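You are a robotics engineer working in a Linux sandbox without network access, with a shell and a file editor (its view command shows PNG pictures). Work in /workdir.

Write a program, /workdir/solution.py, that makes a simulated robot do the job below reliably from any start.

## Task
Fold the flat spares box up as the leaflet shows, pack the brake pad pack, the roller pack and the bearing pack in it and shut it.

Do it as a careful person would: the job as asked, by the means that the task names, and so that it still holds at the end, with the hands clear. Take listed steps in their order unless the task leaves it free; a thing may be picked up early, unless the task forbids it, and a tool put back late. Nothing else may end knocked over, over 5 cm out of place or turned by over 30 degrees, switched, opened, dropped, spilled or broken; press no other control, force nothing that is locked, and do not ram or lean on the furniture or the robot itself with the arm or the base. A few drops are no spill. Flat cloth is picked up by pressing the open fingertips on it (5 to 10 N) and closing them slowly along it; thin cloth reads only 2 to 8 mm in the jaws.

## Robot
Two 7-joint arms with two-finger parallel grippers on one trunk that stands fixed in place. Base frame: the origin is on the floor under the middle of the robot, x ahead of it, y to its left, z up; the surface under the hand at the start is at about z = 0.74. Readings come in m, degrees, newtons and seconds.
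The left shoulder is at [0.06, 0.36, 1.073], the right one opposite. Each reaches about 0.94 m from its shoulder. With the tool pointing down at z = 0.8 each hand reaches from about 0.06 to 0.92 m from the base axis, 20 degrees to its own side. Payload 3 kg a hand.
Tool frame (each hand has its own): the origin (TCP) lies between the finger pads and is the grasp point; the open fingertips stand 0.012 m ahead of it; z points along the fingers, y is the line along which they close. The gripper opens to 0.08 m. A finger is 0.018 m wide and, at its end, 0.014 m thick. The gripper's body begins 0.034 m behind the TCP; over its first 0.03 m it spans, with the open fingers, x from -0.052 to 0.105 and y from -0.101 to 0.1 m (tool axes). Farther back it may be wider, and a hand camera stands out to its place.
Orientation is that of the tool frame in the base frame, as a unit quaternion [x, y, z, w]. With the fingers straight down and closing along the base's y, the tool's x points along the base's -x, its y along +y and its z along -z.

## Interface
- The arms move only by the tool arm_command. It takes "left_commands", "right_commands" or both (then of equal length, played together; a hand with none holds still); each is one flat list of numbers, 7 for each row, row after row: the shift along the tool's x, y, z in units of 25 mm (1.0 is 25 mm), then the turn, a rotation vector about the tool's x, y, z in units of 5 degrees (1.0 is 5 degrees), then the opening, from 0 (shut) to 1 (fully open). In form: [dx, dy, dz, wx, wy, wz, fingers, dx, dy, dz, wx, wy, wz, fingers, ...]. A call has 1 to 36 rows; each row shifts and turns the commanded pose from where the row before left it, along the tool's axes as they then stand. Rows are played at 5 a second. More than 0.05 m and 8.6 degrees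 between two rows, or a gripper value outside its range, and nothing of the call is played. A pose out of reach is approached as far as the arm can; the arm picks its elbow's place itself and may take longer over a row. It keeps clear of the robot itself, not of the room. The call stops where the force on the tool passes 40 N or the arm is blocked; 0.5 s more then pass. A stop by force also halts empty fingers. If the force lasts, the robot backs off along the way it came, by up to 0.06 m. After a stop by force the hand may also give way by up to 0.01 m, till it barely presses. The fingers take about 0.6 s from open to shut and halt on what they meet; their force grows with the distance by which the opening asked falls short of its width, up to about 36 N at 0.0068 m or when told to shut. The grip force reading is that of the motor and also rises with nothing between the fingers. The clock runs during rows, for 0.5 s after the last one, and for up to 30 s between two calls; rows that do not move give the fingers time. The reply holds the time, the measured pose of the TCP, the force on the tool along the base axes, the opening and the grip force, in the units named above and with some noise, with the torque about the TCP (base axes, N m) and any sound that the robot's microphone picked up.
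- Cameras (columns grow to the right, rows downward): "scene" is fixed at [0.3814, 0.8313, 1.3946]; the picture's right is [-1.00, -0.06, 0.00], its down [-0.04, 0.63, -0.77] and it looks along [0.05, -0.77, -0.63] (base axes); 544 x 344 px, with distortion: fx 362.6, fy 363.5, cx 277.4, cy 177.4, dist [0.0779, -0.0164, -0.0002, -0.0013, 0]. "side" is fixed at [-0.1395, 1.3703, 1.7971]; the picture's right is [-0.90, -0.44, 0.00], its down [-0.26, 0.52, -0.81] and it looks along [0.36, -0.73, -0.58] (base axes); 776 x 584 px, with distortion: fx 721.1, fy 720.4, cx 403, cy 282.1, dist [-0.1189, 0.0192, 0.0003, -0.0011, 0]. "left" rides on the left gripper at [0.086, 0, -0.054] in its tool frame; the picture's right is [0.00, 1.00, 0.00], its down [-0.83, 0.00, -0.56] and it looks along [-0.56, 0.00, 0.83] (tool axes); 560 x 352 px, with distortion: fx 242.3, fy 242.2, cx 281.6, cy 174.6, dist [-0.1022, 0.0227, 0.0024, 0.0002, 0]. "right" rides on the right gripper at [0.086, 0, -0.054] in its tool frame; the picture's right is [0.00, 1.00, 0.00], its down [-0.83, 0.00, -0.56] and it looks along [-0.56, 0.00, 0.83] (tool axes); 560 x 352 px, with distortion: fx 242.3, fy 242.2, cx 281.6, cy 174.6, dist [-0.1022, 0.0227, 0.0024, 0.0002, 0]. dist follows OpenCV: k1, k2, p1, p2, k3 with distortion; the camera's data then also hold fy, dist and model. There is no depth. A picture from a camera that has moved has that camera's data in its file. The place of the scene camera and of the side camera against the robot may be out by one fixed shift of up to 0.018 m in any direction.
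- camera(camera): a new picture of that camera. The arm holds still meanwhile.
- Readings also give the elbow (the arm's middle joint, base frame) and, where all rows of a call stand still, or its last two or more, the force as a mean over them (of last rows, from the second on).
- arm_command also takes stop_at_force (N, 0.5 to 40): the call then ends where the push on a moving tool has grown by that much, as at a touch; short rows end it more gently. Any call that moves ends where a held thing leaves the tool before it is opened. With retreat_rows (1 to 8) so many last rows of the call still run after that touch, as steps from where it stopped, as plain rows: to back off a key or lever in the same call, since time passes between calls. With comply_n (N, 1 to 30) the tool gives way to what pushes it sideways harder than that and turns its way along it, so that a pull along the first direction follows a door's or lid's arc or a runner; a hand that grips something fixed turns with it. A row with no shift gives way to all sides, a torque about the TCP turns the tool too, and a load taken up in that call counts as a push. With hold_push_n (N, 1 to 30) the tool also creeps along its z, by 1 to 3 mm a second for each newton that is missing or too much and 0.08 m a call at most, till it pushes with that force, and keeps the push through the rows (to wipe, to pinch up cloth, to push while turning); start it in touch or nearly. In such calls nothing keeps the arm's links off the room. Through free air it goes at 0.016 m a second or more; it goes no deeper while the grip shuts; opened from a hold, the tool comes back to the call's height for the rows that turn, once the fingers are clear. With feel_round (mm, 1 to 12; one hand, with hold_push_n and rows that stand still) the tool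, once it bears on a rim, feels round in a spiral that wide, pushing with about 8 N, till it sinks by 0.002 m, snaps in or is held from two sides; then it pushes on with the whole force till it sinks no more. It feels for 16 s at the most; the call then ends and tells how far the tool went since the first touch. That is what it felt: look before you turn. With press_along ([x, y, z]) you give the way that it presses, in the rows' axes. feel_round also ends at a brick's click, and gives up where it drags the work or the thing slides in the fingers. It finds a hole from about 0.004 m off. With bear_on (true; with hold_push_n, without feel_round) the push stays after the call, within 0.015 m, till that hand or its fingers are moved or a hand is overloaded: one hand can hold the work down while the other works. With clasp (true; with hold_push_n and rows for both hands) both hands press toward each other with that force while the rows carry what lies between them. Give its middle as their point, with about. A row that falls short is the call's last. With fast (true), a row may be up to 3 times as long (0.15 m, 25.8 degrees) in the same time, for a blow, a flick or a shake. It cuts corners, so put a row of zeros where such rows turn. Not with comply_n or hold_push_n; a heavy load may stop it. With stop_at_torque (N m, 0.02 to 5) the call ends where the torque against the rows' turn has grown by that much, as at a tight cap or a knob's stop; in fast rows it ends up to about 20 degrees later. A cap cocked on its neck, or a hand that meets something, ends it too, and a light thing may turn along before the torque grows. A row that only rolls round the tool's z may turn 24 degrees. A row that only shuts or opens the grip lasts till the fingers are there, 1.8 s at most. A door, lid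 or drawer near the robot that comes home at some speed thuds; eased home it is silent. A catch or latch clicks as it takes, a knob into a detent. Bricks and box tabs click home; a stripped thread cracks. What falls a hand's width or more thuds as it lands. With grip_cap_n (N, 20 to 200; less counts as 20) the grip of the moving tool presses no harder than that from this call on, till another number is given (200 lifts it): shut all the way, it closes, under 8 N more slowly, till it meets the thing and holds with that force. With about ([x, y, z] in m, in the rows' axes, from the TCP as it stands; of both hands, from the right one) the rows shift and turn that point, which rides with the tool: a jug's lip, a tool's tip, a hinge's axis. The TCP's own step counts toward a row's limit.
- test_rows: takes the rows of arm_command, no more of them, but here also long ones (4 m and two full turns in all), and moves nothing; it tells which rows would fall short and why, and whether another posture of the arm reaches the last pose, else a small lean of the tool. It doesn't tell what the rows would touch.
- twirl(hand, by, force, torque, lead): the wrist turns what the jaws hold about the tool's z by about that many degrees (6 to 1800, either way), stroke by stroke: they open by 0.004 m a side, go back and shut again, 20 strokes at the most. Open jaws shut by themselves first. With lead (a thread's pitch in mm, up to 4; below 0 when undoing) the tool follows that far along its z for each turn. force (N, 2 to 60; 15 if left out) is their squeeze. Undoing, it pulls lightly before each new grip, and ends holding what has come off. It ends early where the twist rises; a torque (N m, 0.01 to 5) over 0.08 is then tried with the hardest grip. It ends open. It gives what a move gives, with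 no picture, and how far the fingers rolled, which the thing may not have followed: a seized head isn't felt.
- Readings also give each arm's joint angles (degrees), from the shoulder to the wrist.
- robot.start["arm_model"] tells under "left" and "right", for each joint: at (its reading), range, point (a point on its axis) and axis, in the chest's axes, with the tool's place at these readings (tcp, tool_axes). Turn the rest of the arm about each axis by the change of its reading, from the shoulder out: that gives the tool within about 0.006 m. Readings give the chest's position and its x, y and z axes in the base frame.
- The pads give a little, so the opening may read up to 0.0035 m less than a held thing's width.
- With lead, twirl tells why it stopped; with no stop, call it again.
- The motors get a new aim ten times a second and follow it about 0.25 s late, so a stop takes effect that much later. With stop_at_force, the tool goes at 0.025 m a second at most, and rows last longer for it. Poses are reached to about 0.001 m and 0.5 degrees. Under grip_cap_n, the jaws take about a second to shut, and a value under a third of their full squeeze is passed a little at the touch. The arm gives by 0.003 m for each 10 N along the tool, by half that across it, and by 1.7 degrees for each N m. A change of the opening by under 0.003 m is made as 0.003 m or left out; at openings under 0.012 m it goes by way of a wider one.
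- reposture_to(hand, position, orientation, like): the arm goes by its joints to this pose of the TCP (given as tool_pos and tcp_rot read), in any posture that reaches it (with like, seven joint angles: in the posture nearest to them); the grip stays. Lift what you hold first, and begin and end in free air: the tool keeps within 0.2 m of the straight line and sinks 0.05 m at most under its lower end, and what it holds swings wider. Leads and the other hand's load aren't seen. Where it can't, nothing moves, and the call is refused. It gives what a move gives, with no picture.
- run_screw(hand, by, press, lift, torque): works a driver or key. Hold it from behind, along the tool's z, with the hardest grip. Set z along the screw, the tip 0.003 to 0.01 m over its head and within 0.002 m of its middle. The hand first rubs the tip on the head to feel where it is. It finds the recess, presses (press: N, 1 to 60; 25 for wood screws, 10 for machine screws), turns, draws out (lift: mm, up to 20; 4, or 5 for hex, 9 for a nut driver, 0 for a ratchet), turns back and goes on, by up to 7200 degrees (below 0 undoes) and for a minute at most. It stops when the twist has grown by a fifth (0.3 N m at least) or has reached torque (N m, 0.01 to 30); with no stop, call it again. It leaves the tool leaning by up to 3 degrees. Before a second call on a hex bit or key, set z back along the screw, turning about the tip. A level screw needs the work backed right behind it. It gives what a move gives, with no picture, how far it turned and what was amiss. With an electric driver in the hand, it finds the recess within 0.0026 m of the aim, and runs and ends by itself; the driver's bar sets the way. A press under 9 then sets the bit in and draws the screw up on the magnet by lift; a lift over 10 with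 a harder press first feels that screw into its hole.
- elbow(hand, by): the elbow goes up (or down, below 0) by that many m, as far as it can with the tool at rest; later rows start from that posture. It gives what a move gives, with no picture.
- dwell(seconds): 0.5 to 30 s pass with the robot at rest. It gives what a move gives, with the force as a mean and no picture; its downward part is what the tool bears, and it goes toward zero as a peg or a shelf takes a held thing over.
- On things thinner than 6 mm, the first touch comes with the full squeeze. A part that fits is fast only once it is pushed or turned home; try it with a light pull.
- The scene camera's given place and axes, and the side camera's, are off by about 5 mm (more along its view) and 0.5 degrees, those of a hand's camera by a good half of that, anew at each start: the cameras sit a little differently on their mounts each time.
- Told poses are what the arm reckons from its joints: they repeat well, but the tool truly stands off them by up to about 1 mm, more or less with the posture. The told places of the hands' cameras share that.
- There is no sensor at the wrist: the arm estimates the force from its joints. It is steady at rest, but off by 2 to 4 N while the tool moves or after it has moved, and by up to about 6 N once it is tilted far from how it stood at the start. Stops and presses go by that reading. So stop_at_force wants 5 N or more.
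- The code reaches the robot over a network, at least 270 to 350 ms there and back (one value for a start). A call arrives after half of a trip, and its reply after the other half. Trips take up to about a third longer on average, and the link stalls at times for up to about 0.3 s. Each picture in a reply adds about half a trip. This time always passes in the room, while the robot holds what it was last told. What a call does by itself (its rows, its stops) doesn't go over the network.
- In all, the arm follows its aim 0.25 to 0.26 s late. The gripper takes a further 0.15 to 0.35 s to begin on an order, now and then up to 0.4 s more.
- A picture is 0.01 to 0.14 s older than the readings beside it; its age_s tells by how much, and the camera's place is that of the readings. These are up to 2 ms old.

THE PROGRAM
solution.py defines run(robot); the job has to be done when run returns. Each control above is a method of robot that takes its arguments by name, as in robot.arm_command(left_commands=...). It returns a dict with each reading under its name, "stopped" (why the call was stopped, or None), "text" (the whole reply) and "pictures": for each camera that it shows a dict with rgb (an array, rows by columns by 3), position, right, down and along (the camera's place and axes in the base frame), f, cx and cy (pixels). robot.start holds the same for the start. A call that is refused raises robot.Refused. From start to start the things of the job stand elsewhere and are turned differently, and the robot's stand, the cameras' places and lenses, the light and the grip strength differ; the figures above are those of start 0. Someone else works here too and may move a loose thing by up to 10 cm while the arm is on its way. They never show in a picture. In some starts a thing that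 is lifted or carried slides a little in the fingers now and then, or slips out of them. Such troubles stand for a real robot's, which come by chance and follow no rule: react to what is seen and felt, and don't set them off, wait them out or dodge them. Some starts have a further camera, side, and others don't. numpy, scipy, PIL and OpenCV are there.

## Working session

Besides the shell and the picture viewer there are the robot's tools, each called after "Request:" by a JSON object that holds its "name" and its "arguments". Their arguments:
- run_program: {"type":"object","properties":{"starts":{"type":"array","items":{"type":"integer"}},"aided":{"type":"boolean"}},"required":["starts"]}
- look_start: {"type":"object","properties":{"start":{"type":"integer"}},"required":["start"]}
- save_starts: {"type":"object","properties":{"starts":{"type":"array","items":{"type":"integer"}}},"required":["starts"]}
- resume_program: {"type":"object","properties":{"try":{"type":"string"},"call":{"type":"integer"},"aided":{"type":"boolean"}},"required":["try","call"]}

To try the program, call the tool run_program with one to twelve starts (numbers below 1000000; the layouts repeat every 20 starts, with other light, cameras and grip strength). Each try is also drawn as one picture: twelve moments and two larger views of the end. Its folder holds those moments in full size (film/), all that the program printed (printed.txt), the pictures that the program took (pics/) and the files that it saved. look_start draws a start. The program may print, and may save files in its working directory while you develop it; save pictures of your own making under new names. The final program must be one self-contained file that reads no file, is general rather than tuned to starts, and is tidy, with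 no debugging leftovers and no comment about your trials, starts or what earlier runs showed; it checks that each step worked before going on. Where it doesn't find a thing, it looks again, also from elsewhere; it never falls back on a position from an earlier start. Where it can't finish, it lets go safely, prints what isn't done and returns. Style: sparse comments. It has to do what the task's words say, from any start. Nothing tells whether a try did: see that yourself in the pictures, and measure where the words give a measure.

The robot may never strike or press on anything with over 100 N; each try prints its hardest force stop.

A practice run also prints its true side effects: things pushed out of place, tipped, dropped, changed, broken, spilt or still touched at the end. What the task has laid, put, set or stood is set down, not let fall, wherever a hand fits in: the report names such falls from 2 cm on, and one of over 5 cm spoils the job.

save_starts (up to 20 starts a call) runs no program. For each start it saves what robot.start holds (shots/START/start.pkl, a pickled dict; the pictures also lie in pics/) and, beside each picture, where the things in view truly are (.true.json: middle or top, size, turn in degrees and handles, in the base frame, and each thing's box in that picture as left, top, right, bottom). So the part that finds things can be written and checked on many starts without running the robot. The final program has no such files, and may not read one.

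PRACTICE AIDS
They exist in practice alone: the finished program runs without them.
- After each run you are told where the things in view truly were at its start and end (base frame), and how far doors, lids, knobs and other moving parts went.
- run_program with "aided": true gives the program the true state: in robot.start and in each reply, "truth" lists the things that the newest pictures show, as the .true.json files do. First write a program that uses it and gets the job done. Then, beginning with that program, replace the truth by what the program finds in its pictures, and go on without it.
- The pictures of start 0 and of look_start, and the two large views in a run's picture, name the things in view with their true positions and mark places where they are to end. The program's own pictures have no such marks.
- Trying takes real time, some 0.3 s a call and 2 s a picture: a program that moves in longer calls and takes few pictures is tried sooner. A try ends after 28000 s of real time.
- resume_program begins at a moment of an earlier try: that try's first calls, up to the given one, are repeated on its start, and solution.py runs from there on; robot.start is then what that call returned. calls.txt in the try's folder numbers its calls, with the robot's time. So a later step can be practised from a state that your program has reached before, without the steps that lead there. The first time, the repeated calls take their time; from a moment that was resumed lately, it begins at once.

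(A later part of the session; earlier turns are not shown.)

```bash
cd /workdir; wc -l src/*.py; cat src/a_rig.py
```

```text
  224 src/a_rig.py
  490 src/b_sight.py
  281 src/c_steps.py
  411 src/d_fold.py
   45 src/dbg.py
 1451 total
"""Folds the flat spares box, packs the three packs in it and shuts it.

Lengths are in mm and angles in degrees. Poses are those of the fingertips in a work frame that lies on the table,
mostly the box's own: origin in the middle of its base, y toward the lid, x toward the wall farther from the robot.
"""
from collections import namedtuple

import cv2
import numpy as np
from scipy.linalg import block_diag
from scipy.ndimage import gaussian_filter1d, maximum_filter1d
from scipy.optimize import least_squares
from scipy.spatial import ConvexHull
from scipy.spatial.transform import Rotation

X, Y, Z = np.eye(3)
HANDS = ('left', 'right')
OTHER = {'left': 'right', 'right': 'left'}
TABLE = 740.0
TIP = 12.0
CARD = 2.8


class Trouble(Exception):
    """A step went wrong and may be tried again."""


class Unfinished(Exception):
    """A step went wrong too often."""


def sin(a):
    return np.sin(np.radians(a))


def cos(a):
    return np.cos(np.radians(a))


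def unit(v):
    return np.asarray(v, float) / np.linalg.norm(v)


def wrap(a, period=360):
    return (a + period / 2) % period - period / 2


def rot(axis, angle):
    return Rotation.from_rotvec(unit(axis) * np.radians(angle)).as_matrix()


def rotvec(R):
    return np.degrees(Rotation.from_matrix(R).as_rotvec())


def pol(az):
    return np.array([cos(az), sin(az), 0.0])


def rigid(R=np.eye(3), p=(0, 0, 0)):
    T = np.eye(4)
    T[:3, :3], T[:3, 3] = R, p
    return T


def att(az, lean=0):
    """Fingers down, the hand's camera toward azimuth az, the wrist leaning that way by lean."""
    return rot(pol(az + 90), lean) @ np.column_stack([pol(az), pol(az + 90) * -1, -Z])


# ---------------------------------------------------------------- arms

SHOULDER = {'left': np.array([60, 360, 1073.0]), 'right': np.array([60, -360, 1073.0])}
LINKS = [(0, 0, 0), (0, 0, -90), (0, 316, 90), (82.5, 0, 90), (-82.5, 384, -90), (0, 0, 90), (88, 0, 90)]
JOINT_SIGN, JOINT_ZERO = np.array([1, 1, 1, -1, 1, -1, 1]), np.array([0, 0, 0, 0, 0, 180, 45])
JOINT_LO, JOINT_HI = np.array([-164, -99, -164, 6, -164, -33, -209]), np.array([164, 99, 164, 174, 164, 179, 119])


def link_frames(hand, q):
    T, frames = rigid(p=SHOULDER['right']), []
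    for (a, d, twist), angle in zip(LINKS, JOINT_SIGN * np.asarray(q) + JOINT_ZERO):
        ct, st, c, s = cos(twist), sin(twist), cos(angle), sin(angle)
        T = T @ np.array([[c, -s, 0, a], [s * ct, c * ct, -st, -d * st], [s * st, c * st, ct, d * ct], [0, 0, 0, 1]])
        frames.append(T)
    frames.append(T @ rigid(rot(Z, 135), 207 * Z))
    mirror = np.diag([1, -1 if hand == 'left' else 1, 1, 1])
    return [mirror @ f @ mirror for f in frames]


def swivel(hand, q):
    """How far the elbow is swung outward from straight up."""
    frames = link_frames(hand, q)
    wrist, elbow = unit(frames[4][:3, 3] - SHOULDER[hand]), frames[3][:3, 3] - SHOULDER[hand]
    up = unit(Z - wrist * wrist[2])
    return np.degrees(np.arctan2(elbow @ np.cross(up, wrist) * (1 if hand == 'left' else -1), elbow @ up))


def joints_for(hand, p, R, elbow):
    """Joint angles for a pose of the TCP, as far from their limits as can be found."""
    def miss(q):
        T = link_frames(hand, q)[-1]
        return np.r_[(p - T[:3, 3]) / 5, rotvec(R @ T[:3, :3].T), 0.3 * wrap(elbow - swivel(hand, q))]

    found = []
    for roll in (-45, -140, 50):
        q = np.array([0, 50, 50, 125, -60, 45, roll], float)
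        for _ in range(30):
            e = miss(q)
            if np.abs(e).max() < 0.05:
                break
            J = np.column_stack([(e - miss(q + 0.01 * d)) / 0.01 for d in np.eye(7)])
            dq = np.linalg.solve(J.T @ J + 1e-4 * np.eye(7), J.T @ e)
            q = np.clip(q + dq * min(1, 20 / np.abs(dq).max()), JOINT_LO, JOINT_HI)
        found.append((min((q - JOINT_LO).min(), (JOINT_HI - q).min()) - 20 * np.abs(e).max(), tuple(q)))
    return list(max(found)[1])


def way(p=None, R=None, gap=None):
    """A waypoint; what is left out stays as it is."""
    return None if p is None else np.array(p, float), R, gap


STILL = way()


class Rig:
    def __init__(self, robot):
        self.robot, self.reply, self.heard = robot, robot.start, ''
        self.origin, self.axes = TABLE * Z, np.eye(3)
        self.target = {h: self.tcp(h) for h in HANDS}
        self.opening = {h: self.gap(h) for h in HANDS}

    def set_frame(self, x=0.0, y=0.0, yaw=0.0):
        self.origin, self.axes = np.array([x, y, TABLE]), rot(Z, yaw)

    def tcp(self, hand):
        return (1000 * np.array(self.reply[hand + '_tool_pos']),
                Rotation.from_quat(self.reply[hand + '_tcp_rot']).as_matrix())

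    def _to_frame(self, p, R):
        return self.axes.T @ (p + TIP * R[:, 2] - self.origin), self.axes.T @ R

    def _to_tcp(self, p, R):
        R = self.axes @ R
        return self.origin + self.axes @ p - TIP * R[:, 2], R

    def tip(self, hand):
        return self._to_frame(*self.tcp(hand))

    def aim(self, hand):
        return self._to_frame(*self.target[hand])

    def lag(self, hand):
        return self.tip(hand)[0] - self.aim(hand)[0]

    def force(self, hand):
        return self.axes.T @ np.array(self.reply[hand + '_contact_force'])

    def gap(self, hand):
        return min(80.0, 1000 * self.reply[hand + '_finger_gap'])

    def _rows(self, hand, waypoints, step, turn):
        (p0, R0), gap, rows = self.aim(hand), self.opening[hand], []
        for p, R, g in waypoints:
            p, R, gap = p0 if p is None else p, R0 if R is None else R, gap if g is None else g
            w = rotvec(R0.T @ R)
            n = int(np.ceil(max(1, np.linalg.norm(p - p0) / step, np.linalg.norm(w) / turn) - 1e-6))
            rows += [(p0 + (p - p0) * k / n, R0 @ Rotation.from_rotvec(np.radians(w) * k / n).as_matrix(), gap)
                     for k in range(1, n + 1)]
            p0, R0 = p, R
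        return rows

    def move(self, step=35, turn=8, options=None, **paths):
        """Plays the waypoints of one hand or both. True if stop_at_force ended the move."""
        plan = {h: self._rows(h, path, step, turn) for h, path in paths.items()}
        done, total = 0, max(map(len, plan.values()))
        while done < total:
            commands = {}
            for hand, rows in plan.items():
                numbers = []
                for k in range(done, min(done + 36, total)):
                    p, R, self.opening[hand] = rows[min(k, len(rows) - 1)]
                    (p0, R0), (p, R) = self.target[hand], self._to_tcp(p, R)
                    numbers += [*R0.T @ (p - p0) / 25, *rotvec(R0.T @ R) / 5, self.opening[hand] / 80]
                    self.target[hand] = p, R
                commands[hand + '_commands'] = [float(v) for v in numbers]
            self.reply = self.robot.arm_command(**commands, **(options or {}))
            self.heard += str(self.reply.get('heard', ''))
            why = self.reply['stopped']
            if not why:
                done += 36
                continue
            if 'held thing left' in why:
                plan.update({h: [(*self.aim(h), self.opening[h])] for h in HANDS if h not in plan})
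            self.target = {h: self.tcp(h) for h in HANDS}
            if 'as was asked' in why:
                return True
            if 'held thing left' not in why:
                raise Trouble(why)
            done += max(1, int(why.split('row ')[1].split()[0].strip(':')) - 1)
        return False

    def go(self, hand, *waypoints, **how):
        return self.move(**{hand: waypoints}, **how)

    def wait(self, seconds):
        self.reply = self.robot.dwell(seconds=seconds)

    def posture(self, hand, p, R, elbow):
        """Goes to a pose in free air and, if there is a way, arrives with the elbow swung outward by elbow."""
        at, axes = self._to_tcp(np.array(p, float), R)
        try:
            self.reply = self.robot.reposture_to(
                hand=hand, position=[float(v) for v in at / 1000],
                orientation=[float(v) for v in Rotation.from_matrix(axes).as_quat()],
                like=[float(v) for v in joints_for(hand, at, axes, elbow)])
        except self.robot.Refused:
            log('POSTURE REFUSED', hand, p, elbow) #dbg
            self.go(hand, way(p, R))
            return
        self.target[hand] = self.tcp(hand)
        if self.reply['stopped']:
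            self.target = {h: self.tcp(h) for h in HANDS}
            raise Trouble(self.reply['stopped'])
```

```bash
cd /workdir; cat src/d_fold.py
```

```text
# ---------------------------------------------------------------- folding

def bear_down(job, hand, force, idle, steps=3):
    for _ in range(steps):
        missing = force - (job.force(hand)[2] - idle)
        if missing < 2.5:
            break
        job.go(hand, way(job.aim(hand)[0] - Z * min(3.5, missing / 3.8)), STILL, step=2)


def press(job, hand, x, y, az, lean, gap=60, force=24, height=CARD):
    """Holds the card down with the fingertips; the arm's own give makes the force."""
    z = height + 9 * abs(sin(lean))
    job.go(hand, way([x, y, z + 70], att(az, lean), gap), way([x, y, z + 10]))
    idle = job.force(hand)[2]
    job.go(hand, *[way([x, y, z + dz]) for dz in (6, 3, 1.5, 0, -1.2, *np.linspace(-2, -force / 6, 2))], STILL)
    bear_down(job, hand, force, idle)
    log('  press', hand, job.lag(hand), job.force(hand), idle) #dbg


def slide_blank(job):
    """Both hands press on the flat blank, far apart, and take it along."""
    job.set_frame(*job.box.place())
    job.rise(130)
    job.move(left=[way([30, 190, 130], att(90, 12), 80)], right=[way([0, -115, 130], att(-90, 12), 80)])
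    job.look()
    if not job.is_at(job.bench.flat):
        press(job, 'left', 30, 190, 90, 12, gap=80, force=14)
        press(job, 'right', 0, -115, -90, 12, gap=80, force=14)
        moves = [(job.axes.T @ ([x, y, TABLE] - job.origin), job.axes.T @ rot(Z, yaw)) for x, y, yaw in job.bench.route(job.box)]
        job.move(**{h: [way(shift + turn @ job.aim(h)[0], turn @ job.aim(h)[1]) for shift, turn in moves] for h in HANDS})
        job.box = job.box.copy(job.bench.route(job.box)[-1])
    job.rise(190)
    job.calibrate(job.look())
    return job.is_at(job.bench.flat, 25)


def toe(p, az, lean):
    """Shut fingers with their camera toward az and the lower edge of their other side at p."""
    R = att(az, lean)
    return way(p + 9 * R[:, 0], R, 0)


def lift_edge(job, hand, hinge, az, length, tops, push, extra):
    """Pushes against the cut edge of a flat panel and lifts it by friction, so that its crease leaves it ajar.

    Gives the table's level as the hand felt it."""
    out = pol(az)

    def at(r, z):
        return toe(hinge + out * r + Z * z, az, -6)

    def arc(angle, r):
        return at(r * cos(angle), level + 1 + r * sin(angle))

    def felt():
        p, R = job.tip(hand)
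        p = p - 9 * R[:, 0] - hinge
        return p @ out, p[2]

    job.go(hand, *[at(length - 14, z) for z in (90, 17, 10, 6)])
    job.go(hand, at(length - 14, 0.5), STILL, step=1.4)
    level = felt()[1] - CARD
    job.go(hand, at(length - 14, 9), at(length + 14, 9), step=12)
    for top in tops:
        z = level + 3
        for r, height in ((13, 2.2), (10, 1), (7, 0.8), (4, 0.8)):
            job.go(hand, at(length + r, z), step=2)
            z += np.clip(level + height - felt()[1], -1.3, 1)
        idle, r = job.force(hand) @ out, length - 2.5
        while True:
            job.go(hand, at(r, z), STILL, step=1.5)
            pushed, give = job.force(hand) @ out - idle, felt()[0] - r
            if give > 7 or (give > 2.6 and pushed > push - 1):
                break
            if r < length - 15:
                raise Trouble('the edge of the card is not felt where it was seen')
            r -= np.clip((push + 1 - pushed) / 3, 1, 2.5)
        hinge = hinge + out * (felt()[0] - length)
        log('  lift', hand, 'lev %.1f z %.1f edge %.1f give %.1f push %.1f' % (level, felt()[1], r + give - length, give, pushed)) #dbg
        job.go(hand, *[arc(a, length - give - extra * min(1, a / 16)) for a in np.arange(0, top + 1, 150 / length)[1:]])
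        log('  top r %.1f' % (np.hypot(felt()[0], felt()[1] - level) - length), job.force(hand)) #dbg
        job.go(hand, *[STILL] * 6, *[arc(a, length - 3) for a in np.linspace(top, 5, 8)], arc(5, length + 2),
               at(length + 14, 7), step=9)
    job.go(hand, at(length + 14, 95))
    return level


def bend(job, hand, hinge, az, length, top, hold, swing):
    """Gets under a panel that stands ajar and pushes it over to top, from where it springs back part of the way."""
    out = pol(az)

    def at(angle, back=0):
        lean = np.interp(angle, [30, 100], [-8, 6])
        normal = out * sin(angle) - Z * cos(angle)
        edge = hinge + Z * CARD / 2 + length * (out * cos(angle) + Z * sin(angle)) + normal * CARD / 2
        along = max(angle, 92.5 - lean)
        p = (edge - 11 * (out * cos(along) + Z * sin(along)) - out * np.interp(angle, [9, 19, 50, 70], [0, 3, 2, 0])
             + normal * (back - np.interp(angle, [50, 70], [0, 1.6])))
        p[2] = max(p[2], hinge[2] + 2)
        return toe(p, az + swing * np.clip((angle - 20) / 40, 0, 1), lean)

    job.go(hand, *[toe(hinge + out * (length + 14) + Z * z, az, -6) for z in (95, 20, 7)])
    job.go(hand, *[at(a) for a in np.linspace(9, top, int(top / 5))], step=8)
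    log('  bend', job.lag(hand), job.force(hand)); show(job, 'top') #dbg
    job.wait(hold)
    job.go(hand, *[at(a, 4) for a in np.linspace(top, 70, 6)], way(at(70, 8)[0] + 60 * Z), step=20)


# The folding hand; a point of the crease and the way to the free edge; the panel's length; how far it is bent over and
# how far it has to stay; where the other hand presses (x, y, azimuth, lean, gap).
Fold = namedtuple('Fold', 'hand hinge az length top enough holder swing hold tops push extra', defaults=(0, 8, (39,), 9, 4))
FOLDS = {
    'far side': Fold('left', (91.5, 15), 0, 53.5, 159, 82, (-45, -10, -170, 17, 60)),
    'near side': Fold('right', (-91.5, -15), 180, 53.5, 159, 82, (38, 10, 0, 15, 60), 15),
    'front wall': Fold('right', (0, -86.5), -90, 112, 90, 30, (0, 165, 90, 10, 76), 0, 4, (17, 45), 7.5, 2),
    'near wing': Fold('right', (-87.5, 235), 180, 45.5, 150, 84, (50, 245, 10, 20, 60), 15),
    'far wing': Fold('left', (87.5, 255), 0, 45.5, 150, 84, (-35, 240, -170, 15, 60)),
    'flap': Fold('left', (0, 303.5), 90, 45, 110, 52, (0, 165, -90, 5, 60)),
}


def above(x, y, az, lean, gap):
    return way([x, y, 125], att(az, lean), gap)


def fold_panel(job, name):
    fold = FOLDS[name]
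    hand, hinge = fold.hand, np.array([*fold.hinge, 0.0])
    loose = {name: (-2, min(fold.top, 110)), **{ear: (-50, 10) for ear in NAMES if 'ear' in ear.split() and PANELS[ear][0] == name}}
    job.rise(100)
    job.move(**{hand: [toe(hinge + pol(fold.az) * fold.length + 120 * Z, fold.az, -6)], OTHER[hand]: [above(*fold.holder)]})
    job.look(loose)
    if job.box[name] >= fold.enough:
        return True
    press(job, OTHER[hand], *fold.holder)
    top = fold.top + 6 * (job.box[name] > fold.top / 3)
    if job.box[name] < 7:
        hinge[2] = lift_edge(job, hand, hinge, fold.az, fold.length, fold.tops, fold.push, fold.extra)
        job.look({name: (-2, 40)}, hands=[hand])
        if job.box[name] < 7:
            return False
    bend(job, hand, hinge, fold.az, fold.length, top, fold.hold, fold.swing)
    job.rise(125, [OTHER[hand]])
    job.look(loose)
    return job.box[name] >= fold.enough


def fold_ear(job, hand, sx, sy, start, top):
    """Swings an ear in with one finger and pinches it toward its side wall with the other behind that."""
    R, z = att(90 * sy), 38
    wall = 91.5 + 46.6 / np.tan(np.radians(min(93, job.box['far side' if sx > 0 else 'near side'])))

    def at(angle, gap=48, back=0):
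        r = 42 if angle < 90 else np.interp(angle, [90, 120], [25, 45])
        inward = r * sin(angle) - (CARD / 2 + back) * cos(angle) - (17 if angle < 90 else 0)
        outward = r * cos(angle) + (CARD / 2 + back) * sin(angle)
        gap = np.interp(angle, [0, 60], [0, gap])
        return way([sx * (wall - inward + gap / 2), sy * (92.8 + outward), z], R, gap)

    first, last = at(start, back=9), at(85, back=4)
    pinch = at(top, CARD / 2 + 45 * sin(top) - CARD / 2 * cos(top))
    astride = way([sx * (wall - 17), pinch[0][1], z], R, 48)
    job.go(hand, way(first[0] + 60 * Z, R, first[2]), first)
    job.go(hand, *[at(a) for a in np.linspace(start, 120, int((120 - start) / 10) + 1)[1:]], astride, pinch, STILL, STILL, step=9)
    job.wait(6)
    show(job, 'pinched') #dbg
    job.go(hand, astride, STILL, STILL, at(120), at(100, back=3), last, way(last[0] + 60 * Z), step=12)


def fold_ears(job, end):
    hand, sy, top, enough, holder = (('left', 1, 157, 86, (0, -178, -90, 10, 76)) if end == 'back'
                                     else ('right', -1, 138, 66, (0, 165, 90, 10, 76)))
    ears = {f'{side} {end} ear': sx for side, sx in (('near', -1), ('far', 1))[::sy]}
    loose, viewpoint = {ear: (-50, 125) for ear in ears}, way([0, 150 * sy, 130], att(90 * sy), 48)
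    job.rise(100)
    job.move(**{hand: [viewpoint], OTHER[hand]: [above(*holder)]})
    job.look(loose)
    undone = [ear for ear in ears if job.box[ear] < enough]
    if undone:
        press(job, OTHER[hand], *holder)
        for ear in undone:
            fold_ear(job, hand, ears[ear], sy, min(job.box[ear] - 4, 60), top + 4 * (job.box[ear] > 50))
        job.rise(125, [OTHER[hand]])
        job.go(hand, viewpoint)
        job.look(loose)
    return all(job.box[ear] >= enough for ear in ears)


def roll_over(job):
    """Stands the front wall up, rolls its top and the inner wall over the ears and presses the tabs into their slots."""
    R = att(-180)

    def at(y, z, gap):
        """The pad of the finger nearer the lid at y."""
        return way([0, y - gap / 2, z], R, gap)

    def stand(angle, back=0):
        return at(-103.7 - 112 * cos(angle) - 1.4 * sin(angle) - back, 112 * sin(angle) - 1.4 * cos(angle) - 8.6, 60)

    def ray(angle):
        return np.array([sin(angle), cos(angle)])

    def over(angle, gap=None):
        # The finger slides toward the crease, which keeps the wall top high enough for the tabs to clear the base.
        r = np.interp(angle, [50, 80, 90, 105, 180], [43, 52, 44, 47, 41])
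        y, z = [-86.5, 54.7] + 6.7 * ray(min(0.7 * angle, 70)) + r * ray(angle) + 1.4 * ray(angle - 90)
        return at(y - (13.5 if angle < 90 else 0), z, gap or y + 88.3)

    start = min(job.box['front wall'] + 2, 70)
    first = stand(start, 12)
    job.go('right', way(first[0] + 40 * Z, R, 60), first)
    job.go('right', *[stand(a) for a in np.linspace(start, 88, 8)], *[over(a, 60) for a in (22, 35, 50, 65, 80, 90)], step=8)
    show(job, 'over') #dbg
    job.go('right', over(100, 60), over(108, 60), over(108), STILL, *[over(a) for a in range(112, 161, 4)], STILL, step=5)
    show(job, '160') #dbg
    job.go('right', over(166), STILL, STILL, over(172), STILL, STILL, way([0, -83.4, 16], R, 0), *[STILL] * 4, step=2,
           options=dict(grip_cap_n=200))
    show(job, 'pinched'); log(job.lag('right'), job.force('right'), job.gap('right'), job.heard) #dbg
    job.go('right', way(gap=14), STILL, STILL, way(gap=job.gap('right') + 0.1), *[STILL] * 4)
    idle = job.force('right')[2]
    job.go('right', way([0, -83.4, 4]), STILL, step=1.4)
    bear_down(job, 'right', 32, idle, 5)
    job.wait(3)
    show(job, 'pressed'); log(job.lag('right'), job.force('right'), job.heard) #dbg
    job.go('right', way([0, -83.4, 10]), way(gap=24), STILL, STILL, way([0, -83.4, 18]), way(gap=46), STILL, step=3)
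    job.go('right', way([0, -83.4, 100]))


LOCKED = {'wall top': 83, 'inner wall': 96, 'front wall': 90}
UNLOCKED = {'front wall': (20, 75), 'wall top': (0, 70), 'inner wall': (0, 70)}


def lock_front(job):
    holder = FOLDS['front wall'].holder
    if job.box['wall top'] < 20:
        job.go('left', above(*holder))
        press(job, 'left', *holder)
        roll_over(job)
    job.rise(125)
    job.go('right', way([0, -150, 130], att(-90)))
    job.look(LOCKED, UNLOCKED)
    return job.box['front wall'] > 82


# ---------------------------------------------------------------- the tray and the lid

def on_front_wall(hand, tilt=0, z=25, lift=0, gap=None):
    """The hand astride the front wall while the tray is tipped up about its back crease."""
    hinge, R = np.array([0, 86.5, CARD / 2]), rot(X, -tilt)
    return way(hinge + R @ ([0, -83.2, z] - hinge) + lift * Z, R @ att(0 if hand == 'left' else -180), gap)


def take_tray(job, hand):
    tilt = job.box['base']
    job.go(hand, on_front_wall(hand, tilt, 100, gap=40), on_front_wall(hand, tilt), way(gap=0), STILL, STILL,
           options=dict(grip_cap_n=200))
    log('  tray grip', job.gap(hand), job.lag(hand)) #dbg
    if not 6 < job.gap(hand) < 14:
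        raise Trouble('the front wall is not in the fingers')
    return tilt


def tip_tray(job, hand, start, end):
    job.go(hand, *[on_front_wall(hand, a, lift=1) for a in np.linspace(start, end, int(abs(end - start) / 4) + 2)])


def slide_tray(job, hand, tilt, place):
    job.box = job.box.copy(place)
    job.set_frame(*place)
    job.go(hand, on_front_wall(hand, tilt, lift=1), on_front_wall(hand, tilt), step=12, turn=3)


def leave_tray(job, hand, tilt):
    job.go(hand, way(gap=36), STILL, STILL, on_front_wall(hand, tilt, 100))


def raise_back_wall(job):
    """Tips the tray up till the back wall is square to it, and leaves the box lying on its lid."""
    job.rise(130)
    job.go('right', way([-40, -260, 200], att(-120)))
    job.posture('left', [0, -83.2, 200], att(0), 45)
    job.look(STANDING, LAID)
    tip_tray(job, 'left', take_tray(job, 'left'), 88)
    show(job, '88') #dbg
    job.wait(3)
    tip_tray(job, 'left', 88, 40)
    slide_tray(job, 'left', 40, job.bench.laid)
    leave_tray(job, 'left', 40)
    job.posture('left', [60, 260, 200], att(10), 60)
    job.posture('right', [-150, 220, 200], att(-170), 30)
    job.look(LAID, STANDING)
    return job.box['base'] > 25 and job.is_at(job.bench.laid, 30)


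def stand_tray(job):
    job.rise(200)
    job.move(left=[way([40, 350, 220], att(90))], right=[way([0, -60, 220], att(-120))])
    job.look(LAID, STANDING)
    tilt = take_tray(job, 'right')
    slide_tray(job, 'right', tilt, job.bench.standing)
    tip_tray(job, 'right', tilt, 0)
    leave_tray(job, 'right', 0)
    job.go('right', way([0, -120, 160], att(-90)))
    job.look(STANDING, LAID)
    return job.box['base'] < 4 and job.is_at(job.bench.standing, 30)


def on_lid(angle, back=0, r=None):
    """Shut fingers on the outside of the lid, r from its crease; angle is the lid's against the table."""
    r, lean = r or np.interp(angle, [70, 105], [150, 125]), np.interp(angle, [110, 150], [45, 30])
    wall = min(89, angle - np.interp(angle, [34, 60], [0, 10]))
    crease = np.array([0, 86.5 + 53 * cos(wall), CARD / 2 + 53 * sin(wall)])
    normal = np.array([0, sin(angle), -cos(angle)])
    p = crease + r * np.array([0, cos(angle), sin(angle)]) + normal * (CARD / 2 + 9 * abs(sin(angle + lean)) + back)
    return way(p, att(90, lean), 0)


def swing_lid(start, end):
    return [on_lid(a) for a in np.linspace(start, end, int(abs(end - start) / 4) + 2)]


def on_flap(lid, flap, back=0):
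    """Shut fingers on the outside of the flap; lid and flap are their angles against the table."""
    crease = np.array([0, 86.5 + 164 * cos(lid), 54.5 + 164 * sin(lid)])
    r = min(33, (crease[2] - 69) / -sin(flap))
    normal = np.array([0, sin(flap), -cos(flap)])
    return toe(crease + r * np.array([0, cos(flap), sin(flap)]) + normal * (CARD / 2 + back), -90, 30)


def shut_lid(job):
    def lid():
        return job.box['back wall'] + job.box['lid']

    viewpoint, opened = way([0, -150, 130], att(-90)), {'back wall': (20, 92), 'lid': (-2, 95)}
    job.set_frame(*job.box.place())
    job.rise(130, ['right'])
    job.move(left=[way([20, 300, 240], att(90))], right=[viewpoint])
    job.look(opened)
    start = lid()
    p, R, _ = on_lid(start - 4, r=190) if start < 60 else on_lid(start, 30)
    job.posture('left', p + 60 * Z, R, 50)
    if start < 112:
        press(job, 'right', 0, -83.4, -90, 8, height=55.5)
        job.wait(4)
    job.go('left', way(p, R, 0))
    job.go('left', on_lid(start - 4), *swing_lid(start, max(start, 112)), step=10)
    show(job, '112') #dbg
    job.rise(75, ['right'])
    job.go('right', viewpoint)
    job.go('left', *swing_lid(max(start, 112), 156), step=10)
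    job.look({'back wall': 89, 'lid': (55, 80), 'flap': (40, 100)}, hands=['right'])
    flap = 156 + job.box['flap']
    job.go('left', on_lid(156))
    job.go('right', on_flap(156, flap, 25), on_flap(156, flap, 5), *[on_flap(156, a) for a in np.linspace(flap, 266, 10)])
    show(job, '266') #dbg
    angles = np.linspace(156, 169, 6)
    job.move(left=[on_lid(a) for a in angles], right=[on_flap(a, min(272, a + 110)) for a in angles])
    show(job, '169') #dbg
    job.go('right', on_flap(169, 272, 15), viewpoint)
    job.go('left', *swing_lid(169, 182), step=3)
    show(job, '182'); log(job.lag('left'), job.force('left')) #dbg
    job.wait(8)
    job.go('left', *swing_lid(182, 165), way([0, 150, 200], att(90)))
    job.wait(5)
    job.look({'back wall': 89, 'flap': 90, 'lid': (5, 96)}, opened)
    return lid() > 175


# ---------------------------------------------------------------- the job

def work(job):
    job.insist('find the box and the packs', survey)
    for name in PACKS:
        job.insist(f'move the {name} out of the way', clear_away, name)
    job.insist('slide the blank within reach of both hands', slide_blank)

    job.posture('left', [150, 40, 200], att(0), 55)
    job.posture('right', [-60, -60, 200], att(-170, 10), 38)
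    for name in ('far side', 'near side'):
        job.insist(f'fold up the {name} wall', fold_panel, name)
    job.go('right', way([-60, -150, 130], att(-130)))
    for end in ('back', 'front'):
        job.insist(f'fold in the {end} ears', fold_ears, end)
    job.insist('fold up the front wall', fold_panel, 'front wall')
    job.insist('lock the inner wall', lock_front)
    job.insist('fold up the back wall', raise_back_wall)
    for name in ('near wing', 'far wing'):
        job.insist(f'fold up the {name}', fold_panel, name)
    job.move(left=[way([60, 330, 130], att(45))], right=[way([0, 165, 130], att(-90))])
    job.posture('left', [0, 335, 130], att(90), 58)
    job.insist('fold up the flap', fold_panel, 'flap')
    job.insist('stand the tray on its base', stand_tray)

    for name in PACKS:
        job.insist(f'pack the {name}', pack_in, name, tries=5)
    job.insist('shut the lid', shut_lid)


def run(robot):
    job = Job(robot)
    try:
        work(job)
        print('The box is folded, packed and shut.')
    except (Unfinished, Trouble) as what:
        print(f'Stopped; not done: {what}, and the steps after it.')
        if job.load:
            put_aside(job)
    job.back_off()
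```

```bash
cd /workdir; cat src/c_steps.py; cat src/dbg.py; cat dev/build.sh
```

```text
# ---------------------------------------------------------------- looking and trying again

OVERHEAD = att(180, -30)
LAID = {'back wall': 0, 'base': (4, 60)}
STANDING = {'base': 0, 'back wall': (0, 60)}


class Job(Rig):
    """The robot, and what it knows of the table, the box and the packs."""

    def __init__(self, robot):
        super().__init__(robot)
        self.mounts, self.table, self.box, self.packs = Mounts(), None, None, {}
        self.bench, self.load = None, None

    def views(self, hands=HANDS, pictures=None):
        tools = {h: (rigid(self.tcp(h)[1], self.tcp(h)[0] - TABLE * Z), self.gap(h)) for h in HANDS}
        return [View((pictures or self.robot.camera(camera=h)['pictures'])[h], h, tools, self.mounts[h]) for h in hands]

    def look(self, *guesses, hands=HANDS):
        """Finds the box anew and works in its frame; each guess names the folds that may have changed."""
        views = self.views(hands)

        def best(box, reach):
            return max((fit(box, views, self.mounts, guess, reach) for guess in guesses or [{}]),
                       key=lambda found: 2 * found.matched.sum() - found.in_sight.sum())

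        box = best(self.box, 10)
        if not box.sure():
            log('UNSURE', box.state, box.matched.sum(), box.in_sight.sum(), box.doubt[:4]) #dbg
            box = best(find_box(views, box, 30) or self.box, 24)
        if not box.sure():
            log('LOST', box.state, box.matched.sum(), box.in_sight.sum(), box.doubt[:4]) #dbg
            raise Trouble('the box is not seen where it should be')
        self.box = box
        self.set_frame(*box.place())
        return views

    def calibrate(self, views):
        """The flat blank shows how the hands' cameras sit on their mounts."""
        self.mounts = self.box.refine(views, self.mounts, np.r_[10, 10, 0.3, 3, np.full(len(NAMES), 0.3)])
        self.set_frame(*self.box.place())

    def is_at(self, place, within=15):
        return np.linalg.norm((self.box.place() - place) * [1, 1, 3]) < within

    def rise(self, z, hands=HANDS):
        low = {h: self.tip(h)[0] for h in hands if self.aim(h)[0][2] < z - 1}
        if low:
            self.move(**{h: [way(p + 12 * Z), way([*p[:2], z])] for h, p in low.items()})

    def back_off(self):
        """Lets go of the box and lifts both hands."""
        for hand in HANDS:
            try:
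                if 4 < self.gap(hand) < 15 and not (self.load and hand == 'right'):
                    self.go(hand, way(gap=34), STILL, STILL)
                self.rise(170, [hand])
            except Trouble as trouble:
                print(f'The {hand} hand does not come free: {trouble}')

    def insist(self, what, step, *args, tries=4):
        """Repeats a step till it finds its work done."""
        for _ in range(tries):
            try:
                if step(self, *args):
                    return
                print(f'Not done yet: {what}.')
            except Trouble as trouble:
                print(f'Not done yet: {what} ({trouble}).')
            self.back_off()
        raise Unfinished(what)


def survey(job):
    """Finds the blank, the table and the packs."""
    views = job.views(pictures=job.robot.start['pictures'])
    job.set_frame()
    for x, y in ((480, 0), (400, 100), (540, -100)):
        job.move(left=[way([x, y + 250, 290], OVERHEAD, 80)], right=[way([x, y - 220, 290], OVERHEAD, 80)])
        views += job.views()
        job.box = find_box(views, Box(450, 150, 0), 60)
        if job.box:
            break
    else:
        return False
    job.set_frame(*job.box.place())
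    job.move(left=[way([20, 150, 220], att(90))], right=[way([0, -150, 220], att(-90))])
    views += job.look()
    job.calibrate(views)
    job.table = Table(views, job.box)
    job.bench = Bench(job.table)
    for name in PACKS:
        job.packs[name] = find_pack(name, views, job.table.top) or search_pack(job, name)
    return True


class Bench:
    """Where the box is worked on: flat, laid on its lid, and standing; between the table's edge and the leaflet."""

    def __init__(self, table):
        def flat(x):
            return np.array([x, 50, np.interp(x, [400, 450, 530], [8, 15, 22])])

        def cramped(x):
            camera = np.array([x, 50, 0]) + rot(Z, flat(x)[2]) @ [209, 15, 0]
            return (max(0, table.near + 160 - x) ** 2 + 1.2 * max(0, 18 - table.from_leaflet[cells(camera)]) ** 2
                    + 0.01 * (x - 450) ** 2)

        self.table, self.flat = table, flat(min(range(396, 560, 2), key=cramped))
        self.laid = np.array([max(self.flat[0], 412) + 221.5 * sin(25), 185 - 221.5 * cos(25), 25])
        self.standing = np.array([max(480, table.near + 170), 10, 8])

    def route(self, box):
        """The places by which the flat blank gets to its own without touching the leaflet."""
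        way_there, places = self.flat - box.place(), []
        for share in np.linspace(0, 1, int((np.hypot(*way_there[:2]) + 3.5 * abs(way_there[2])) / 8) + 2):
            place = box.place() + share * way_there
            spare = self.table.from_leaflet[cells(np.vstack(box.copy(place).outlines()))].min()
            places.append(place - X * np.clip(12 - spare, 0, 4 * len(places)))
        return places

    def apart(self, box):
        """How far each place on the table is from where the box and the fingers have to go."""
        passing = [outline for place in self.route(box) for outline in box.copy(place).outlines()]
        working = Box(*self.flat).outlines() + [Box(*place).outlines()[0] for place in (self.laid, self.standing)]
        return np.minimum(distance(footprint(passing)) - 12, distance(footprint(working)) - 40)


# ---------------------------------------------------------------- moving packs

GRIP, CARRY = 11, 78


def reach_over(job, p, R, gap=None):
    """Moves the right hand across the table, round the leaflet's end."""
    here, p = job.aim('right')[0], np.array(p, float)
    beyond = max(here, p, key=lambda q: q[0])
    via = [way([560, beyond[1], max(here[2], p[2])], R, gap)] * bool(min(here[0], p[0]) < 560 < beyond[0])
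    job.go('right', *via, way(p, R, gap), step=30)


def see_pack(job, name):
    views, tray = job.views(['right']), footprint(job.box.outlines()[:1])
    return (find_pack(name, views, job.table.top & ~tray, 0, job.box.bodies())
            or find_pack(name, views, tray, CARD, job.box.bodies()))


def search_pack(job, name):
    job.set_frame()
    job.rise(130, ['right'])
    for p, R in (([470, -200, 290], OVERHEAD), ([480, -60, 250], att(-90)), ([420, -330, 290], OVERHEAD),
                 ([560, -250, 290], att(180)), ([400, -250, 250], att(-20))):
        reach_over(job, p, R)
        pack = see_pack(job, name)
        if pack:
            return pack
    raise Trouble(f'the {name} is nowhere in sight')


def grip_for(job, pack):
    """Azimuth, lean and width of the grip that keeps clearest of the other things and is within the arm's reach."""
    things = distance(footprint([p.corners() for p in job.packs.values() if p.name != pack.name] + job.box.outlines()[:1]))
    options = []
    for quarter in range(4):
        az, width = wrap(pack.yaw + 90 * quarter + 90) - 90, pack.size[1 - quarter % 2]
        for lean in (0, -12, 12, -20, 20):
            R = att(az, lean)
            fingers = pack.at + block((-9, 9), (-width / 2 - 22, width / 2 + 22), (0,)) @ R.T
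            hand = pack.at + np.vstack([block((-31, 31), (-102, 102), (-47,)), block((-52, 110), (-20, 20), (-52,))]) @ R.T
            wrist = np.linalg.norm((pack.at - 219 * R[:, 2] - SHOULDER['right'])[:2])
            spare = np.array([2 * things[cells(fingers)].min() - 16, wrist - 298, 100 - abs(az + 100), 55 - width,
                              (job.table.from_leaflet[cells(hand)] + 0.5 * hand[:, 2]).min() - 20])
            options.append((np.minimum(spare, 0).sum() - 0.5 * abs(lean) - 0.01 * abs(az + 110), az, lean, width))
    return max(options)[1:]


def take_pack(job, name):
    """Comes down on the pack in stages, looking each time, since it may have been moved. Gives the grip's lean."""
    job.set_frame()
    job.rise(CARRY, ['right'])
    stages = [130, 55]
    for _ in range(7):
        pack = job.packs[name]
        az, lean, width = grip_for(job, pack)
        reach_over(job, [*pack.at[:2], stages[0]], att(az, lean), min(80, width + 22))
        seen = job.packs[name] = see_pack(job, name) or search_pack(job, name)
        log('  pack', name, seen.at, seen.yaw, seen.size, '%.2f' % seen.score, az, lean) #dbg
        if np.linalg.norm(seen.at - pack.at) > 12 or job.aim('right')[0][2] > 140:
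            job.rise(130, ['right'])
            stages = [130, 55]
        elif len(stages) == 1:
            break
        else:
            stages.pop(0)
    else:
        raise Trouble(f'the {name} does not keep its place')
    az, (x, y, z) = az + wrap(seen.yaw - az, 90), seen.at - seen.size * Z / 2
    job.go('right', way([x, y, z + seen.size[2] + 10], att(az, lean)))
    if job.go('right', way([x, y, z + GRIP]), step=5, options=dict(stop_at_force=14)):
        raise Trouble(f'a finger met something beside the {name}')
    job.go('right', way(gap=0), STILL, options=dict(grip_cap_n=30))
    job.load = seen, width, lean
    check_load(job)
    job.go('right', way([x, y, z + 25]), way([x, y, CARRY]), step=15)
    check_load(job)


def check_load(job):
    pack, width, _ = job.load
    log('  load', job.gap('right'), job.force('right')) #dbg
    if not width - 6 < job.gap('right') < width + 3:
        job.load = None
        job.go('right', way(gap=min(80, width + 22)), STILL, STILL)
        raise Trouble(f'the {pack.name} is not in the fingers')


def put_pack(job, x, y, az, floor=0):
    """Sets the held pack down at this place of the table and finds it there."""
    pack, width, lean = job.load
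    job.set_frame()
    job.rise(CARRY, ['right'])
    reach_over(job, [x, y, CARRY], att(az, lean))
    check_load(job)
    gently = dict(stop_at_force=14)
    if not job.go('right', way([x, y, floor + GRIP + 9]), step=5, options=gently):
        job.go('right', way([x, y, floor + GRIP - 0.7]), STILL, step=1.5, options=gently)
    log('  put', job.tip('right')[0], job.force('right')) #dbg
    if job.tip('right')[0][2] > floor + GRIP + 30:
        raise Trouble(f'the {pack.name} came down on a wall')
    job.load = None
    job.go('right', way(gap=width + 7), STILL, STILL, way([x, y, 130]))
    job.packs[pack.name] = Pack(pack.name, [x, y, floor + pack.size[2] / 2], az, pack.size)
    job.packs[pack.name] = see_pack(job, pack.name) or search_pack(job, pack.name)


def put_aside(job):
    pack, table = job.load[0], job.table
    others = distance(footprint([p.corners() for p in job.packs.values() if p.name != pack.name]))
    reach = np.linalg.norm((GRID - SHOULDER['right'])[..., :2], axis=2)
    spare = np.min([job.bench.apart(job.box) - 48, others - 62, table.from_edge - 45, table.from_leaflet - 110,
                    reach - 320, 680 - reach, -100 - GRID[..., 1], np.full(reach.shape, 15)], axis=0)
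    score = spare - 0.04 * np.linalg.norm(GRID - pack.at, axis=2)
    put_pack(job, *GRID[np.unravel_index(score.argmax(), score.shape)][:2], -175)


def in_the_way(job, name):
    return job.bench.apart(job.box)[cells(job.packs[name].corners())].min() < 0


def clear_away(job, name):
    if in_the_way(job, name) and not job.load:
        job.set_frame()
        job.move(left=[way([420, 300, 260], att(90))], right=[STILL])
        take_pack(job, name)
    if job.load:
        put_aside(job)
    return not in_the_way(job, name)


# Where each pack goes in the tray, and the hand's azimuth.
SLOTS = {'brake pad pack': (27, -24, -90), 'roller pack': (-41, -16, -180), 'bearing pack': (0, 48, -90)}


def is_packed(job, name):
    corners = (job.packs[name].corners() - job.box.state[:3]) @ rot(Z, job.box.state[3])
    return (np.abs(corners - [0, 3, 0]).max(0) < [94, 86, 54]).all()


def pack_in(job, name):
    if job.load:
        put_aside(job)
    take_pack(job, name)
    if job.load[2]:
        put_aside(job)
        take_pack(job, name)
    (x, y, yaw), (u, v, az) = job.box.place(), SLOTS[name]
    put_pack(job, *(np.array([x, y, 0]) + rot(Z, yaw) @ [u, v, 0])[:2], yaw + az, CARD)
    return is_packed(job, name)


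np.set_printoptions(precision=1,suppress=True,linewidth=200)
import pickle,sys,types
_m=sys.modules['sol']=types.ModuleType('sol')
for _c in (Mounts,Box,Table,Bench,Pack): _c.__module__='sol'; setattr(_m,_c.__name__,_c)
_out=open('trace.txt','w')
def log(*a,**k): _print(*a,file=_out,**k); _out.flush()
_print=print
def print(*a): _print(*a); log('>>',*a)
class Logged:
    def __init__(s,robot):
        s._r=robot; s.start=robot.start; s.Refused=robot.Refused; s._f=open('log.pkl','wb'); s.T={}; s.now={}; s.n=0; s._put('start',{},robot.start)
    def _put(s,n,kw,out):
        pickle.dump((n,kw,out),s._f); s._f.flush()
        new={t['name'].replace('flat spares box ',''):t for t in out.get('truth',[])}; s.T.update(new)
        if n!='camera': s.now={}
        s.now.update(new)
    def __getattr__(s,n):
        def call(**kw):
            s.n+=1; out=getattr(s._r,n)(**kw); s._put(n,kw,out); return out
        return call
_ab=lambda n:''.join(w[0] for w in n.split()) if n!='lid' else n
def show(g,tag):
    T=g.robot.T; b=T.get('flat spares box')
    if not b: return
    log('  ##',tag,g.axes.T@(np.array(b['centre'])*1000-g.origin),b['yaw'],b['tilt'],' '.join(f"{_ab(TN.get(n,n))}={t['now']:.0f}" for n,t in sorted(T.items()) if 'now' in t and abs(t['now'])>0.5))
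_look=Job.look
def _dlook(g,*a,**k):
    r=_look(g,*a,**k); B=g.box; s=f"LOOK c{g.robot.n} t{g.reply['t']:.0f} {B.place()} {B.matched.sum():.0f}/{B.in_sight.sum():.0f}"
    loose={n for q in a for n in q}
    if 'flat spares box' in g.robot.T:
        T=true_box(g.robot.T,g.robot.now); d=B.state-T.state
        s+=f" err {d[[0,1,3]]} "+' '.join('%s %.0f%+.0f'%(_ab(n),T[n],d[4+i]) for i,n in enumerate(NAMES) if n in loose or abs(d[4+i])>4)
    else: s+=' '+' '.join('%s %.0f'%(_ab(n),B[n]) for n in NAMES if n in loose)
    log(s); return r
Job.look=_dlook
_insist=Job.insist
def _dinsist(g,what,*a,**k):
    log(f"== {what} c{g.robot.n} t{g.reply['t']:.0f}",*[f"{swivel(h,g.reply[h+'_joint angles']):.0f}" for h in HANDS])
    pickle.dump({k:v for k,v in g.__dict__.items() if k not in('robot','reply')},open(f'job_{g.robot.n}.pkl','wb'))
    return _insist(g,what,*a,**k)
Job.insist=_dinsist
_run=run
def run(robot): _run(Logged(robot))
#!/bin/bash
# build.sh [final | extra files]
cd /workdir
if [ "$1" = final ]; then cat src/a_rig.py src/b_sight.py src/c_steps.py src/d_fold.py | grep -v '#dbg$' > solution.py
else cat src/a_rig.py src/b_sight.py src/c_steps.py src/d_fold.py src/dbg.py dev/truth.py "$@" > solution.py; fi
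python3 -m py_compile solution.py
```

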